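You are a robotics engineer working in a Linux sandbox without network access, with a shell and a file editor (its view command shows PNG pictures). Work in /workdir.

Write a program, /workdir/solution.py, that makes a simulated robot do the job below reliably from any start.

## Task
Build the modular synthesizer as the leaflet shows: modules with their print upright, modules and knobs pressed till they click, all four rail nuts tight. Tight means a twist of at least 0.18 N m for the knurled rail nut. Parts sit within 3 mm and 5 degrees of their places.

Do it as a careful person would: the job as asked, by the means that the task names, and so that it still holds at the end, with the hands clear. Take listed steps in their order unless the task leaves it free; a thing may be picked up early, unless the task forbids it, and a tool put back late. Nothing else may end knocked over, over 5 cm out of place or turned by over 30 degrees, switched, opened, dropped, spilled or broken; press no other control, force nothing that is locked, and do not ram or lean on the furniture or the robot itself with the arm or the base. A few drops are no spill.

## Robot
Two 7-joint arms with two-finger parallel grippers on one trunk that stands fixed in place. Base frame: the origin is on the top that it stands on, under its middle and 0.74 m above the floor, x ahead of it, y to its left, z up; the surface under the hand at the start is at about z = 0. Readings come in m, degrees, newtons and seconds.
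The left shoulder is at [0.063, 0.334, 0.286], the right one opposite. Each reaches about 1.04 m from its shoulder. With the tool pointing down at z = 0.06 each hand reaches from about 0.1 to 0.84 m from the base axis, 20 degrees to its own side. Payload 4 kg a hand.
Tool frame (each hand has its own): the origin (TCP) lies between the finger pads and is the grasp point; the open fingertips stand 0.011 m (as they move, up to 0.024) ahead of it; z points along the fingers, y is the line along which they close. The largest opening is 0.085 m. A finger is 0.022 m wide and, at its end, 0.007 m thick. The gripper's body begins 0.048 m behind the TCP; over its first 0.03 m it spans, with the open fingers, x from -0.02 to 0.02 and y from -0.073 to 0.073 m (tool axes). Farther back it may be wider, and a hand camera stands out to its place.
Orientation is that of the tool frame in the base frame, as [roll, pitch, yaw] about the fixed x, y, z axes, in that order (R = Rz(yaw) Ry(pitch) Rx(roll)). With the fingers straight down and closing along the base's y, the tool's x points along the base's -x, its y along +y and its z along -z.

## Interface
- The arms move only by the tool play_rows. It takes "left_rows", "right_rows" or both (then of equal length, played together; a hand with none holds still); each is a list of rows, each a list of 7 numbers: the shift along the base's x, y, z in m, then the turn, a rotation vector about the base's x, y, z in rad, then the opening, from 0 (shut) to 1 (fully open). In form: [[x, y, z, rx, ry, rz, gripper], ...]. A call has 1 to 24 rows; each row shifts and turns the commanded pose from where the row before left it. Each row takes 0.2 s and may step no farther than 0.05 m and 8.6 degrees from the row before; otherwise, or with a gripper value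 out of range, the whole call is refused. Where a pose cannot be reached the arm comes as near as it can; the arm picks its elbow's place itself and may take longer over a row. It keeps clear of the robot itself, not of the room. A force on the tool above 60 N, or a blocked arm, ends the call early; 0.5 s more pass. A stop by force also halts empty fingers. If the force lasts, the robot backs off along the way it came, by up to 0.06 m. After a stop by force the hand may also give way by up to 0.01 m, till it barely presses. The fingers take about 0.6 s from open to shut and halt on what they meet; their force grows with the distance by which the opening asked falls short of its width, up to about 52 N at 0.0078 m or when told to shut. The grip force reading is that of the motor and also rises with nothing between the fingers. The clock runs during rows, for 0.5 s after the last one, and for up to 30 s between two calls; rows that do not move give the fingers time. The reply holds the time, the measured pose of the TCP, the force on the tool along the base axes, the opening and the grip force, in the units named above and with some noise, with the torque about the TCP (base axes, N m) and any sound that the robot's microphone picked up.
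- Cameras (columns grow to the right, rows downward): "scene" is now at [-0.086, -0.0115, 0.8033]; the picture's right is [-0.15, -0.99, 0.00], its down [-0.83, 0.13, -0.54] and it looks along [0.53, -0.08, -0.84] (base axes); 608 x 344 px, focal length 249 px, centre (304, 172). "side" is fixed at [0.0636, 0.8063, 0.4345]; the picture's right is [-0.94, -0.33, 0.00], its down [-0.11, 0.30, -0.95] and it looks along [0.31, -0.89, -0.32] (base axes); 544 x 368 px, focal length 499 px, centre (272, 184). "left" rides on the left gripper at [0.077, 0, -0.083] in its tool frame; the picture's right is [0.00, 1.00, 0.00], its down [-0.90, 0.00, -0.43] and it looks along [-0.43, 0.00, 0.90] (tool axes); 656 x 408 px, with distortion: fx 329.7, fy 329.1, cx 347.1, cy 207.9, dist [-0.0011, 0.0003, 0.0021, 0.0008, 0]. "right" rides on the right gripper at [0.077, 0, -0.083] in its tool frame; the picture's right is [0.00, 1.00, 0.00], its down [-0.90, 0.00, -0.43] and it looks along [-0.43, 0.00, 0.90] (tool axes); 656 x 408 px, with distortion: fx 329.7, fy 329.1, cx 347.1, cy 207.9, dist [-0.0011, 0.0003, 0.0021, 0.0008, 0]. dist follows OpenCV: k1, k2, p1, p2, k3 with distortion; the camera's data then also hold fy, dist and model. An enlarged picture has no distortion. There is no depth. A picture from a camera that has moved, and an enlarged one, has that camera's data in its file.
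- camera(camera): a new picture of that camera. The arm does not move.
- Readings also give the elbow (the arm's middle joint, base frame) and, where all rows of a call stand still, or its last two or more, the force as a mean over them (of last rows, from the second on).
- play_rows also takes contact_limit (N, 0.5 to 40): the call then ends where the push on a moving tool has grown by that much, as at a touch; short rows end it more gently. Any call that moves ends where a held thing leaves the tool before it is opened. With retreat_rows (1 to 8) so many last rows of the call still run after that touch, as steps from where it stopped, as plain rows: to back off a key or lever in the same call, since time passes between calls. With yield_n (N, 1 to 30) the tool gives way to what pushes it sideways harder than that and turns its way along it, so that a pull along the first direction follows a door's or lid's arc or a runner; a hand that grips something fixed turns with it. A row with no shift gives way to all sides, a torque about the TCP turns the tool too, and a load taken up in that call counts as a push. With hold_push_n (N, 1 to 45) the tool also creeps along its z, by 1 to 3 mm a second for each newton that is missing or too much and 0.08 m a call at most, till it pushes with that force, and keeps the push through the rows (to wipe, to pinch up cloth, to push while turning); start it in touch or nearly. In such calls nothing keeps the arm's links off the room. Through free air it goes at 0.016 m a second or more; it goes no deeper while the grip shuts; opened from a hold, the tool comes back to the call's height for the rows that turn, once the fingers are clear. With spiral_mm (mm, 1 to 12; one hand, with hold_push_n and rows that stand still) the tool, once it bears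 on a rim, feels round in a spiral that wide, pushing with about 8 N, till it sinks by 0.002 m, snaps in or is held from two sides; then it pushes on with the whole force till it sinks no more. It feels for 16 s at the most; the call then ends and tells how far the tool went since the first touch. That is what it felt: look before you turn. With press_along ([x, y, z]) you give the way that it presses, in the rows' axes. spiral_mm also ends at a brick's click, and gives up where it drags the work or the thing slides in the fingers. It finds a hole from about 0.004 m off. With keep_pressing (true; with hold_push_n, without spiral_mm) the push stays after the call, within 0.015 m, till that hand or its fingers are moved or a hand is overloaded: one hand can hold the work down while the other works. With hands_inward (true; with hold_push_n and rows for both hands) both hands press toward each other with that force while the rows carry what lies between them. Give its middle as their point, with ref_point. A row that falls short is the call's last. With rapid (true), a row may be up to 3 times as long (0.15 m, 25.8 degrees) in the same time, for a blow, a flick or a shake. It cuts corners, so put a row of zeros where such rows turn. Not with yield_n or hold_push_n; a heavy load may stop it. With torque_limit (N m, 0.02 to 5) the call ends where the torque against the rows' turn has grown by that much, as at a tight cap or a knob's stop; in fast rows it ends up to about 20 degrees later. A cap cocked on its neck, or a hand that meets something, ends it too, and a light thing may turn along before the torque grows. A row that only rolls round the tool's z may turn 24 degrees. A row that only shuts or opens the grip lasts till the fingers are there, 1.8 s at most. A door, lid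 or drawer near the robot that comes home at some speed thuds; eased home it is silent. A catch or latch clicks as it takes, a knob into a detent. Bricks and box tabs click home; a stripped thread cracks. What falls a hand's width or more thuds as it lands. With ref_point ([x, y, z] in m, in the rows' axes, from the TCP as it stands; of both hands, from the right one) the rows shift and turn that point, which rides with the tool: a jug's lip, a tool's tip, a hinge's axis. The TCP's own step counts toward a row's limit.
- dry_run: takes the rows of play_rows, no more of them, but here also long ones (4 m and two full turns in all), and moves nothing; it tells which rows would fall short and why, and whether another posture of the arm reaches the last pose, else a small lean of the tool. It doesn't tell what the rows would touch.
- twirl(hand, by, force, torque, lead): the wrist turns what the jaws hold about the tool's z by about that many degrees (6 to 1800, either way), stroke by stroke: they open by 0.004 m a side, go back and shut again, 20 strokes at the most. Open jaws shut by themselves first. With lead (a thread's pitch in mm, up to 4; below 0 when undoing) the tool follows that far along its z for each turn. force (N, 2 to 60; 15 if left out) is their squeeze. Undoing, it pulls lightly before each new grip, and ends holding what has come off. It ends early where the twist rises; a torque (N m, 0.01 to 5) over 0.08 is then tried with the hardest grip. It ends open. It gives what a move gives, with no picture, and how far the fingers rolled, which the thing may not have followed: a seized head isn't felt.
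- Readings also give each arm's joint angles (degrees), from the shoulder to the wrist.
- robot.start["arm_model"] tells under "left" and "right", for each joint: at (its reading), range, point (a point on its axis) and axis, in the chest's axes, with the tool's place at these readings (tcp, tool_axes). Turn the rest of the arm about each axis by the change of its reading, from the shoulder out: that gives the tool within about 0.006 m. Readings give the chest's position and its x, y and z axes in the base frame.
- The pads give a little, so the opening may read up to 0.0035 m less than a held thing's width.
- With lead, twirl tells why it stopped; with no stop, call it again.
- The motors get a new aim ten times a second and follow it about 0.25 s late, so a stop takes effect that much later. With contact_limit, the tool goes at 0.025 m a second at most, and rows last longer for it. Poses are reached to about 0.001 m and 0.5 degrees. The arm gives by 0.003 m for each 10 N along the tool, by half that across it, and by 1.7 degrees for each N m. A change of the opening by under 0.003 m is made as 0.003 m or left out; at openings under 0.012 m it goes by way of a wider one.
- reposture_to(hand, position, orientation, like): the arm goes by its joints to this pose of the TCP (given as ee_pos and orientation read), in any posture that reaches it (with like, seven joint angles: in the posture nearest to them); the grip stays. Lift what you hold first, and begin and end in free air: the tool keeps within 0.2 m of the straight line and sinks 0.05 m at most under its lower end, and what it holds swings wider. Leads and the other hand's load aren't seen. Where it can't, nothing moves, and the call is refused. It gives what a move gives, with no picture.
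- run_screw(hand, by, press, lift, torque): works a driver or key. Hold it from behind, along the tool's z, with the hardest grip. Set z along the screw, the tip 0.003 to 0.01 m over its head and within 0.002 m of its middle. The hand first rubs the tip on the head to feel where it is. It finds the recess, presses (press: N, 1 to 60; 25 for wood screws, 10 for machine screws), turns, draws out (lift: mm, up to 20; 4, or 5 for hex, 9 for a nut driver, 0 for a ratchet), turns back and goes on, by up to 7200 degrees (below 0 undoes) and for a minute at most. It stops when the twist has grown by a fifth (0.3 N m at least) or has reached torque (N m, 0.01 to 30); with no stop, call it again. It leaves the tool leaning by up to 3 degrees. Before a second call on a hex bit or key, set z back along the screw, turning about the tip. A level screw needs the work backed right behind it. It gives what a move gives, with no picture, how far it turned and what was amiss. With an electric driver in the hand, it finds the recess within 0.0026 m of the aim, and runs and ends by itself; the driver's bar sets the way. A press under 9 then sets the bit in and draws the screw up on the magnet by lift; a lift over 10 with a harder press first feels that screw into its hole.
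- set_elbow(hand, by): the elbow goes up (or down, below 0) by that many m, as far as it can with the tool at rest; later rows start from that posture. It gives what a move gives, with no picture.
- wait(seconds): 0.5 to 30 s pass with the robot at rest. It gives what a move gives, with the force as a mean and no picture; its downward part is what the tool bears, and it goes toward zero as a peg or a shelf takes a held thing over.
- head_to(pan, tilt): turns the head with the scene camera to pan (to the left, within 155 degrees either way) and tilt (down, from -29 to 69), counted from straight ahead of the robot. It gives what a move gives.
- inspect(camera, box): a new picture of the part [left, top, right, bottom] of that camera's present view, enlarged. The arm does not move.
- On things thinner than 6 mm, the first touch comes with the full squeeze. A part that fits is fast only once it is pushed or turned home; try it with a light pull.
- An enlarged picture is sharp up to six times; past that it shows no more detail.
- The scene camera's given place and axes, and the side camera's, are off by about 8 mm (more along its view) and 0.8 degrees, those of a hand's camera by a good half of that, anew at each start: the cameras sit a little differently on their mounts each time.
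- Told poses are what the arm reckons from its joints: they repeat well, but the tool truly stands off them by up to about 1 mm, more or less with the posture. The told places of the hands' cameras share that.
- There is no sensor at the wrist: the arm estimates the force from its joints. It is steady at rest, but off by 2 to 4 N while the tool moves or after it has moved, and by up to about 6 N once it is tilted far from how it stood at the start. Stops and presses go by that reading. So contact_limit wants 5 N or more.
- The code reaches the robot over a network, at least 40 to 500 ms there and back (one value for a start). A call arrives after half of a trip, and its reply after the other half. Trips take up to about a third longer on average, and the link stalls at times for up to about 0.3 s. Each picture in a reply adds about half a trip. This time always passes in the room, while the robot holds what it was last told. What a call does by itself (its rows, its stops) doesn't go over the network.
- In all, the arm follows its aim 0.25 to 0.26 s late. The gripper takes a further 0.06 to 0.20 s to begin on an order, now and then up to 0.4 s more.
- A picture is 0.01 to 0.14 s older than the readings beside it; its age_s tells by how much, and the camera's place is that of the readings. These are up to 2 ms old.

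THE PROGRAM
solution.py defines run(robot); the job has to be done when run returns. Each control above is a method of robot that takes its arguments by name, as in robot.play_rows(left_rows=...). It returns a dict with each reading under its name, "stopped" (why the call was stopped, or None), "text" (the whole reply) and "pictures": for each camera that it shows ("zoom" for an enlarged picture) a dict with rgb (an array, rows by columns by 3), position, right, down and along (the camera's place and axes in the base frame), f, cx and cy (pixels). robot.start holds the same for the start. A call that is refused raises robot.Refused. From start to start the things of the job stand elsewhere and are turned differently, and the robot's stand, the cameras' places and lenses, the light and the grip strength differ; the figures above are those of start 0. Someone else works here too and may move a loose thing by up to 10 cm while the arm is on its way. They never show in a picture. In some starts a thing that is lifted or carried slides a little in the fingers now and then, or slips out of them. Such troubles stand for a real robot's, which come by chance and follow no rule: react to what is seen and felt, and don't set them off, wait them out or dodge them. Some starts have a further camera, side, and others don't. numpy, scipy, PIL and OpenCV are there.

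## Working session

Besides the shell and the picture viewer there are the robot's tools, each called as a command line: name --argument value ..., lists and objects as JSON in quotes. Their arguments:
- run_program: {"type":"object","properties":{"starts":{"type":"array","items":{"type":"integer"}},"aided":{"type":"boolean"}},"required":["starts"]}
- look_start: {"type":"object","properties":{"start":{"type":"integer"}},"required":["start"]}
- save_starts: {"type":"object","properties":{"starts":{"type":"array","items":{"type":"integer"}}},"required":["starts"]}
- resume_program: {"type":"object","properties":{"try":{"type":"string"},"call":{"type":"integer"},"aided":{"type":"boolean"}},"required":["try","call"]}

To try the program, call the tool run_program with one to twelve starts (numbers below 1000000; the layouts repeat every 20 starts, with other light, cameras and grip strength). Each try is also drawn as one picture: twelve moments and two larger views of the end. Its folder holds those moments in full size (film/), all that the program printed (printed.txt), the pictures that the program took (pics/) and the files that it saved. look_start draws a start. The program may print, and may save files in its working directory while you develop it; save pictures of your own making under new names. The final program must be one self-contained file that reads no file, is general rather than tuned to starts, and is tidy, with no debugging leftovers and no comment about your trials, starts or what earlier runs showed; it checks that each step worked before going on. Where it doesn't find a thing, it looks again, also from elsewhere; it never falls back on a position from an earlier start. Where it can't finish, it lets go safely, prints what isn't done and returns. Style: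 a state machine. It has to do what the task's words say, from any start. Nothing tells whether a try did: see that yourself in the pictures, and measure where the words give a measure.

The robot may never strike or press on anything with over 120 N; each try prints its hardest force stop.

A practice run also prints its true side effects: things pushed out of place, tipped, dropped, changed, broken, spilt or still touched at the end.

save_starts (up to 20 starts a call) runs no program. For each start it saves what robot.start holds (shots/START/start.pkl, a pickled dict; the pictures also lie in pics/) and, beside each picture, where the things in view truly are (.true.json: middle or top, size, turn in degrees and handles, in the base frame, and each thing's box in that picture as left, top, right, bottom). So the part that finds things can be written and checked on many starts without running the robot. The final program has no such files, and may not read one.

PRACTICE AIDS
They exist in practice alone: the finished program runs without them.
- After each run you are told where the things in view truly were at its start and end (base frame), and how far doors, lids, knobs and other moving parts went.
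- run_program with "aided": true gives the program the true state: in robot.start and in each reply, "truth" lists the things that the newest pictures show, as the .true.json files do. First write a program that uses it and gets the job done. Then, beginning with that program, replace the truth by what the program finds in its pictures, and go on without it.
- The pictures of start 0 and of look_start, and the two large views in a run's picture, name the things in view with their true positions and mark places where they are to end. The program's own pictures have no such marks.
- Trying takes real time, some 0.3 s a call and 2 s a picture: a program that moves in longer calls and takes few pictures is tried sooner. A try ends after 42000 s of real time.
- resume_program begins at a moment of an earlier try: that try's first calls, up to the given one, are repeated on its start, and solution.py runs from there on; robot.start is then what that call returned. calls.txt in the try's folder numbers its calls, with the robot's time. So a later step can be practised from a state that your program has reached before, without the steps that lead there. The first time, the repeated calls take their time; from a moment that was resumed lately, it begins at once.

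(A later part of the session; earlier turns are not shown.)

```bash
cd /workdir && ls -la . src w && cat mk.sh && wc -l src/*.py
```

```text
.:
total 88
drwxr-xr-x  8 agent agent  4096 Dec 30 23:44 .
drwxr-xr-x 22 root  root   4096 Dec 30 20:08 ..
-rw-r--r--  1 agent agent    31 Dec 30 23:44 .gitignore
-rwxr-xr-x  1 agent agent    44 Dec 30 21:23 mk.sh
drwxr-xr-x  2 agent agent  4096 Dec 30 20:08 pics
drwxr-xr-x 23 agent agent  4096 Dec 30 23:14 runs
drwxr-xr-x 22 agent agent  4096 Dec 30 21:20 shots
-rw-r--r--  1 agent agent 37347 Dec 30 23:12 solution.py
drwxr-xr-x  2 agent agent  4096 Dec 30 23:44 src
drwxr-xr-x  3 agent agent  4096 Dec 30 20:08 start0
drwxr-xr-x  2 agent agent  4096 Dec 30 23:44 w

src:
total 100
drwxr-xr-x 2 agent agent  4096 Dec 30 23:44 .
drwxr-xr-x 8 agent agent  4096 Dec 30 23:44 ..
-rw-r--r-- 1 agent agent  4406 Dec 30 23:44 a_geom.py
-rw-r--r-- 1 agent agent 12682 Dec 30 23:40 b_view.py
-rw-r--r-- 1 agent agent 24463 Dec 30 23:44 c_parts.py
-rw-r--r-- 1 agent agent 11663 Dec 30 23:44 d_hand.py
-rw-r--r-- 1 agent agent  2534 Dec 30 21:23 dev.py
-rw-r--r-- 1 agent agent  8849 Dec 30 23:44 e_bench.py
-rw-r--r-- 1 agent agent 13759 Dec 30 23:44 f_plan.py

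w:
total 17344
drwxr-xr-x 2 agent agent    4096 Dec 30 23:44 .
drwxr-xr-x 8 agent agent    4096 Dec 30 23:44 ..
-rw-r--r-- 1 agent agent 1923101 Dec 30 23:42 a.png
-rw-r--r-- 1 agent agent 4451128 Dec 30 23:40 b.png
-rw-r--r-- 1 agent agent 4000114 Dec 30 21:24 c.png
-rw-r--r-- 1 agent agent    4137 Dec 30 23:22 c_parts_old.py
-rw-r--r-- 1 agent agent    3875 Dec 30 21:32 cal0.pkl
-rw-r--r-- 1 agent agent    1593 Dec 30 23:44 case_old.py
-rw-r--r-- 1 agent agent    1775 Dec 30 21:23 e1.py
-rw-r--r-- 1 agent agent    1190 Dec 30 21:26 e2.py
-rw-r--r-- 1 agent agent    1857 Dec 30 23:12 e3.py
-rw-r--r-- 1 agent agent    3851 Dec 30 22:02 hooks.py
-rw-r--r-- 1 agent agent     822 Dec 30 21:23 m.py
-rw-r--r-- 1 agent agent    1446 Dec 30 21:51 p1.py
-rw-r--r-- 1 agent agent     621 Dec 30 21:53 p2.py
-rw-r--r-- 1 agent agent    2295 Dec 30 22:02 p3.py
-rw-r--r-- 1 agent agent    1761 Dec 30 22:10 p4.py
-rw-r--r-- 1 agent agent    1327 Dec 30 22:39 p5.py
-rw-r--r-- 1 agent agent    2265 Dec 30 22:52 p6.py
-rw-r--r-- 1 agent agent     350 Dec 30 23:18 s1.py
-rw-r--r-- 1 agent agent    1010 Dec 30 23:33 s10.py
-rw-r--r-- 1 agent agent    1993 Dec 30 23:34 s11.py
-rw-r--r-- 1 agent agent     299 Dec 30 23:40 s12.py
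-rw-r--r-- 1 agent agent     425 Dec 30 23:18 s2.py
-rw-r--r-- 1 agent agent     400 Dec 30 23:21 s3.py
-rw-r--r-- 1 agent agent    1001 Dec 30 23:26 s4.py
-rw-r--r-- 1 agent agent     263 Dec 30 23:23 s5.py
-rw-r--r-- 1 agent agent    1459 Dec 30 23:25 s6.py
-rw-r--r-- 1 agent agent     822 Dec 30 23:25 s7.py
-rw-r--r-- 1 agent agent     643 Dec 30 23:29 s8.py
-rw-r--r-- 1 agent agent     980 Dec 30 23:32 s9.py
-rw-r--r-- 1 agent agent 3606758 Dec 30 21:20 sc0.png
-rw-r--r-- 1 agent agent 3626546 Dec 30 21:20 sc1.png
-rw-r--r-- 1 agent agent    1180 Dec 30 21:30 t1.py
-rw-r--r-- 1 agent agent    2947 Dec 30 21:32 t2.py
-rw-r--r-- 1 agent agent    2109 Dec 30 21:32 t3.py
-rw-r--r-- 1 agent agent     519 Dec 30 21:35 t4.py
-rw-r--r-- 1 agent agent    4245 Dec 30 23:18 util.py
#!/bin/bash
cat "$@" > /workdir/solution.py
  136 src/a_geom.py
  264 src/b_view.py
  461 src/c_parts.py
  260 src/d_hand.py
   40 src/dev.py
  182 src/e_bench.py
  240 src/f_plan.py
 1583 total
```

```bash
cd /workdir && cat src/a_geom.py src/b_view.py
```

```text
"""Builds the modular synthesizer: five modules, two clamp rails, four rail nuts, eight knobs.

Lengths are in metres and angles in degrees. Poses are 4 x 4 matrices in the robot's base frame.
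"""
import collections
import copy
import enum
import functools
import itertools

import cv2
import numpy as np
from scipy import ndimage
from scipy.optimize import least_squares
from scipy.spatial.transform import Rotation

# ---------------------------------------------------------------- geometry

X, Y, Z = np.eye(3)


def unit(v):
    v = np.asarray(v, float)
    return v / np.maximum(np.linalg.norm(v, axis=-1, keepdims=True), 1e-12)


def wrap(angle, period=360.0):
    return (angle + period / 2) % period - period / 2


def heading(v):
    return float(np.degrees(np.arctan2(v[1], v[0])))


def angle_between(a, b):
    return float(np.degrees(np.arccos(np.clip(unit(a) @ unit(b), -1, 1))))


def turn(axis, angle):
    return Rotation.from_rotvec(unit(axis) * np.radians(angle)).as_matrix()


def frame(rotation=None, position=(0, 0, 0)):
    pose = np.eye(4)
    if rotation is not None:
        pose[:3, :3] = rotation
    pose[:3, 3] = position
    return pose


def flat(x, y, z=0.0, yaw=0.0):
    return frame(turn(Z, yaw), (x, y, z))


def nudge(six):
    """The small motion given by three shifts and a rotation vector (rad)."""
    return frame(Rotation.from_rotvec(six[3:]).as_matrix(), six[:3])


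def shifted(pose, shift):
    return frame(pose[:3, :3], pose[:3, 3] + shift)


def inverse(pose):
    return frame(pose[:3, :3].T, -pose[:3, :3].T @ pose[:3, 3])


def apply(pose, points):
    return np.asarray(points, float) @ pose[:3, :3].T + pose[:3, 3]


def yaw_of(pose):
    return heading(pose[:3, 0])


def tilt_of(pose):
    return angle_between(pose[:3, 2], Z)


class Box:
    """A block between two corners, given in the frame `pose`."""

    def __init__(self, low, high, pose=None):
        self.low, self.high = np.minimum(low, high), np.maximum(low, high)
        self.pose = np.eye(4) if pose is None else pose

    def moved(self, pose):
        other = copy.copy(self)
        other.pose = pose @ self.pose
        return other

    def distance(self, points):
        """Distance of each point from the block, below zero inside."""
        local = apply(inverse(self.pose), points)
        out = np.maximum(self.low - local, local - self.high)
        return np.linalg.norm(np.maximum(out, 0), axis=-1) + np.minimum(out.max(axis=-1), 0)

    def hides(self, eye, points):
        """Tells for each point whether the block lies between it and the eye."""
        back = inverse(self.pose)
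        start = apply(back, eye)
        way = apply(back, points) - start
        way = np.where(np.abs(way) < 1e-9, 1e-9, way)
        a, b = (self.low - start) / way, (self.high - start) / way
        enter, leave = np.minimum(a, b).max(axis=-1), np.maximum(a, b).min(axis=-1)
        return (enter < leave) & (leave > 0) & (enter < 1 - 0.0012 / np.linalg.norm(way, axis=-1))

    def surface(self, spacing):
        """Points spread over the faces of the block."""
        ticks = [np.linspace(a, b, int(np.ceil((b - a) / spacing)) + 1) for a, b in zip(self.low, self.high)]
        grid = np.stack(np.meshgrid(*ticks), axis=-1).reshape(-1, 3)
        outer = np.any(np.isclose(grid, self.low) | np.isclose(grid, self.high), axis=1)
        return apply(self.pose, grid[outer])


class Drum(Box):
    """A round block about the z axis of the frame `pose`."""

    def __init__(self, radius, bottom, top, pose=None):
        super().__init__((-radius, -radius, bottom), (radius, radius, top), pose)

    def distance(self, points):
        local = apply(inverse(self.pose), points)
        out = np.stack([np.hypot(local[..., 0], local[..., 1]) - self.high[0],
                        np.maximum(self.low[2] - local[..., 2], local[..., 2] - self.high[2])], axis=-1)
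        return np.linalg.norm(np.maximum(out, 0), axis=-1) + np.minimum(out.max(axis=-1), 0)

    def surface(self, spacing):
        angles = np.linspace(0, 2 * np.pi, 16, endpoint=False)
        heights = np.linspace(self.low[2], self.high[2], 3)
        return apply(self.pose, [(self.high[0] * np.cos(a), self.high[0] * np.sin(a), z) for a in angles for z in heights])


def centred_box(half_x, half_y, bottom, top, x=0.0, y=0.0):
    return Box((x - half_x, y - half_y, bottom), (x + half_x, y + half_y, top))


# ---------------------------------------------------------------- pictures


class View:
    """One picture with the place of its camera and the blocks that hide things from it."""

    def __init__(self, picture, pose, blockers=()):
        self.rgb = picture["rgb"].astype(np.float32) / 255
        self.height, self.width = self.rgb.shape[:2]
        self.focal = np.array([picture["f"], picture.get("fy", picture["f"])], float)
        self.centre = np.array([picture["cx"], picture["cy"]], float) - 0.5
        self.pose = pose
        self.blockers = list(blockers)

    @property
    def eye(self):
        return self.pose[:3, 3]

    def project(self, points, pose=None):
        local = apply(inverse(self.pose if pose is None else pose), points)
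        return local[..., :2] / np.maximum(local[..., 2:], 1e-3) * self.focal + self.centre

    def ray(self, pixels):
        slope = (np.asarray(pixels, float) - self.centre) / self.focal
        return unit(np.concatenate([slope, np.ones_like(slope[..., :1])], axis=-1) @ self.pose[:3, :3].T)

    def on_plane(self, pixels, z):
        ray = self.ray(pixels)
        return self.eye + ray * (z - self.eye[2]) / np.minimum(ray[..., 2:], -1e-3)

    def scale(self, point):
        """Pixels for each metre at that point."""
        return self.focal[0] / max((np.asarray(point) - self.eye) @ self.pose[:3, 2], 1e-3)

    def sees(self, points, blockers=(), margin=2):
        pixels = self.project(points)
        seen = np.all((pixels > margin) & (pixels < np.array([self.width, self.height]) - 1 - margin), axis=-1)
        for box in itertools.chain(self.blockers, blockers):
            seen &= ~box.hides(self.eye, points)
        return seen

    def sample(self, pixels, image=None):
        image = self.rgb if image is None else image
        pixels = np.asarray(pixels, np.float32)
        rows = pixels.reshape(-1, pixels.shape[-2], 2)
        values = cv2.remap(image, rows, None, cv2.INTER_LINEAR, borderMode=cv2.BORDER_REPLICATE)
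        return values.reshape(pixels.shape[:-1] + image.shape[2:])

    def colours(self, points):
        return self.sample(self.project(points))


BRIGHT = np.array([1.0, 1.0, 1.0]) / 3
DARK = -BRIGHT
ANY = np.zeros(3)


class Edges:
    """Points on the edges of a part, each with its direction, its way out and the tint that lies inside."""

    def __init__(self, points=(), along=(), outward=(), tint=()):
        self.points, self.along, self.outward, self.tint = (
            np.asarray(a, float).reshape(-1, 3) for a in (points, along, outward, tint))

    def __len__(self):
        return len(self.points)

    def __add__(self, other):
        return Edges(*(np.vstack([getattr(self, k), getattr(other, k)])
                       for k in ("points", "along", "outward", "tint")))

    def __getitem__(self, keep):
        return Edges(self.points[keep], self.along[keep], self.outward[keep], self.tint[keep])

    def moved(self, pose):
        rotation = pose[:3, :3].T
        return Edges(apply(pose, self.points), self.along @ rotation, self.outward @ rotation, self.tint)


def line(a, b, outward, tint, spacing=0.003):
    a, b = np.array(a, float), np.array(b, float)
    count = max(6, int(np.linalg.norm(b - a) / spacing))
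    points = a + np.linspace(0.08, 0.92, count)[:, None] * (b - a)
    return Edges(points, [unit(b - a)] * count, [outward] * count, [tint] * count)


def circle(x, y, z, radius, tint, count=16):
    angles = np.arange(count) * 2 * np.pi / count
    outward = np.stack([np.cos(angles), np.sin(angles), 0 * angles], axis=1)
    return Edges(np.array([x, y, z]) + radius * outward, np.cross(Z, outward), outward, [tint] * count)


def rectangle(x0, x1, y0, y1, z, tint, spacing=0.003):
    return (line((x0, y0, z), (x1, y0, z), -Y, tint, spacing) + line((x0, y1, z), (x1, y1, z), Y, tint, spacing)
            + line((x0, y0, z), (x0, y1, z), -X, tint, spacing) + line((x1, y0, z), (x1, y1, z), X, tint, spacing))


class Trace:
    """How much a picture looks like each of some edges, along short lines across them."""

    STEP = 0.5

    def __init__(self, view, edges, pose, reach):
        self.view, self.edges = view, edges
        placed = edges.moved(pose)
        self.base = view.project(placed.points)
        along = unit(view.project(placed.points + 1e-4 * placed.along) - self.base)
        normal = along[:, ::-1] * [1, -1]
        side = np.sum(normal * (view.project(placed.points + 1e-4 * placed.outward) - self.base), axis=1)
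        self.normal = normal * np.where(side < 0, -1, 1)[:, None]
        self.scale = view.scale(placed.points.mean(axis=0))
        count = int(max(reach * self.scale, 2.5) / self.STEP) + 3
        self.offsets = np.arange(-count, count + 1) * self.STEP
        across = self.base[:, None] + self.offsets[None, :, None] * self.normal[:, None]
        colours = np.mean([view.sample(across + k * along[:, None]) for k in (-1.5, -0.5, 0.5, 1.5)], axis=0)
        fall = -ndimage.gaussian_filter1d(colours, 1.6, axis=1, order=1, mode="nearest") / self.STEP
        plain = ~edges.tint.any(axis=1)
        strength = np.einsum("nkc,nc->nk", fall, edges.tint)
        strength[plain] = np.linalg.norm(fall[plain], axis=2) / np.sqrt(3)
        self.strength = np.maximum(strength, 0) / (colours.mean(axis=2) + 0.2)

    def offset_of(self, pixels):
        return np.sum((pixels - self.base) * self.normal, axis=-1)

    def support(self, offsets, step):
        """The summed likeness where the edges would lie at these offsets (one row for each guess)."""
        wide = ndimage.maximum_filter1d(self.strength, max(5, int(step * self.scale / self.STEP) | 1), axis=1)
        likeness = np.pad(wide / (wide + 0.08), ((0, 0), (1, 1)))
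        index = np.clip(np.rint((offsets - self.offsets[0]) / self.STEP).astype(int) + 1, 0, len(self.offsets) + 1)
        return likeness[np.arange(len(self.edges)), index].sum(axis=-1)

    def peaks(self):
        """The offset of the best edge on each line, and whether there is one."""
        inner = self.strength[:, 1:-1]
        is_peak = (inner >= self.strength[:, :-2]) & (inner > self.strength[:, 2:])
        nearness = 1 - 0.5 * (self.offsets[1:-1] / self.offsets[-1]) ** 2
        index = np.argmax(inner * is_peak * nearness, axis=1)
        rows = np.arange(len(index))
        before, top, after = (self.strength[rows, index + k] for k in range(3))
        found = is_peak[rows, index] & (top > 0.02)
        part = 0.5 * (before - after) / np.minimum(before - 2 * top + after, -1e-9)
        return self.offsets[index + 1] + self.STEP * np.clip(part, -1, 1), found


def traces_for(views, model, pose, reach, blockers=()):
    """Traces of the edges that each view shows of a model: a function from the eye's place to edges."""
    traces = []
    for view in views:
        edges = model(apply(inverse(pose), view.eye))
        edges = edges[view.sees(apply(pose, edges.points), blockers, margin=5)]
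        if len(edges) >= 6:
            traces.append(Trace(view, edges, pose, reach))
    return traces


def search_pose(views, model, pose, reach, swing, blockers=(), rise=0.0):
    """The shift (up to reach, and rise in height) and turn (up to swing) that lays a model best on the pictures."""
    sight = pose[:3, 3] - views[0].eye
    radius = np.linalg.norm(model(apply(inverse(pose), views[0].eye)).points[:, :2], axis=1).max()
    step = max(reach / 14, 1.5 / views[0].scale(pose[:3, 3]))
    shifts = np.arange(-int(reach / step), int(reach / step) + 1) * step
    angles = np.linspace(-swing, swing, 2 * int(np.ceil(np.radians(swing) * radius / step / 1.5)) + 1)
    guesses = np.stack(np.meshgrid(shifts, shifts, angles), axis=-1).reshape(-1, 3)

    def moved(start, guess):
        return frame(turn(Z, guess[2]) @ start[:3, :3], start[:3, 3] + [guess[0], guess[1], 0])

    best = (-1.0, pose)
    for height in np.linspace(-rise, rise, 2 * int(np.ceil(rise / 0.004)) + 1):
        start = shifted(pose, sight * height / sight[2])
        support, count = np.zeros(len(guesses)), 0
        for trace in traces_for(views, model, start, 1.3 * reach + np.radians(swing) * radius, blockers):
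            slopes = [trace.offset_of(trace.view.project(apply(moved(start, small), trace.edges.points))) / small.sum()
                      for small in np.diag([1e-4, 1e-4, 0.05])]
            support += trace.support(guesses @ np.array(slopes), step)
            count += len(trace.edges)
        support = support / max(count, 1) - 0.02 * np.hypot(*guesses.T[:2]) / reach - 0.01 * np.abs(guesses[:, 2]) / (swing + 1e-6)
        if count and support.max() > best[0]:
            best = (support.max(), moved(start, guesses[np.argmax(support)]))
    return best[1]


class Fit:
    """A fitted pose, the share of the expected edges that were found there, and how far it may be off."""

    def __init__(self, pose, share=0.0, doubt=np.inf):
        self.pose, self.share, self.doubt = pose, share, doubt


def robust(misses, width):
    return misses / (1 + (misses / width) ** 2) ** 0.45


def fit_pose(views, model, pose, slack, blockers=(), reaches=(0.002, 0.001, 0.0006)):
    """Moves a model till its edges lie on those of the pictures.

    slack: how far the pose may give along and about its own axes (three lengths, three angles).
    """
    slack = np.maximum(np.concatenate([slack[:3], np.radians(slack[3:])]), 1e-7)
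    change = np.zeros(6)
    for reach in reaches:
        traces = traces_for(views, model, pose @ nudge(change * slack), reach, blockers)
        if not traces:
            return Fit(pose)
        peaks = [trace.peaks() for trace in traces]

        def misses(change):
            placed = pose @ nudge(change * slack)
            return np.concatenate([(t.offset_of(t.view.project(apply(placed, t.edges.points))) - offsets)[found]
                                   for t, (offsets, found) in zip(traces, peaks)])

        width = max(0.7, 0.3 * reach * traces[0].scale)
        result = least_squares(lambda c: np.concatenate([robust(misses(c), width), c]), change, max_nfev=25)
        change = result.x
    close = np.abs(misses(change)) < max(1.2, 0.0003 * traces[0].scale)
    spread = np.sqrt(np.diag(np.linalg.inv(result.jac.T @ result.jac))) * slack
    return Fit(pose @ nudge(change * slack), close.sum() / sum(len(t.edges) for t in traces), spread[:2].max())


def fit_about(views, model, pose, pivot, slack, blockers=(), reaches=(0.003, 0.002, 0.001, 0.0006)):
    """As fit_pose, with the slack along and about the axes of another frame."""
    local = inverse(pivot) @ pose
    fit = fit_pose(views, lambda eye: model(apply(inverse(local), eye)).moved(local), pivot, slack, blockers, reaches)
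    return Fit(fit.pose @ local, fit.share, fit.doubt)


def paint(patches, cell):
    """A picture of coloured rectangles with the frame's origin in its middle; rows run along y."""
    half = np.ceil(np.abs(np.array([p[:4] for p in patches])).max(axis=0)[[1, 3]] / cell - 0.5).astype(int)
    fine = 4
    x, y = np.meshgrid(*[((np.arange((2 * h + 1) * fine) + 0.5) / fine - h - 0.5) * cell for h in half])
    image = np.zeros(x.shape + np.shape(patches[0][4]), np.float32) + np.float32(patches[0][4])
    for x0, x1, y0, y1, colour in patches:
        image[(x >= x0) & (x <= x1) & (y >= y0) & (y <= y1)] = colour
    return cv2.resize(image, tuple(2 * half + 1), interpolation=cv2.INTER_AREA)


def match_patches(view, image, patches, z, centre, radius, cell, yaws, count=3):
    """The best places in an image of the view for a pattern that lies level at height z: (score, x, y, yaw)."""
    pattern = paint(patches, cell)
    half = np.array(pattern.shape[1::-1]) // 2
    blur = 0.4 * cell * view.scale((*centre, z))
    image = cv2.GaussianBlur(image, (0, 0), max(blur, 0.3))
    steps = int(radius / cell)
    x, y = np.meshgrid(*[np.arange(-steps - h, steps + h + 1) * cell for h in half])
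    grid = np.stack([x, y, 0 * x], axis=-1)
    inner = grid[half[1]:-half[1], half[0]:-half[0]]
    found = []
    for yaw in yaws:
        pose = flat(*centre, z, yaw)
        scores = cv2.matchTemplate(view.sample(view.project(apply(pose, grid)), image), pattern, cv2.TM_CCOEFF_NORMED)
        peaks = (scores == ndimage.maximum_filter(scores, 7)) & (scores > 0.25)
        places = apply(pose, inner[peaks])
        keep = view.sees(places)
        found += [(float(s), p[0], p[1], yaw) for s, p in zip(scores[peaks][keep], places[keep])]
    best = []
    for guess in sorted(found, reverse=True):
        if all(np.hypot(guess[1] - b[1], guess[2] - b[2]) > 0.03 for b in best):
            best.append(guess)
        if len(best) == count:
            break
    return best
```

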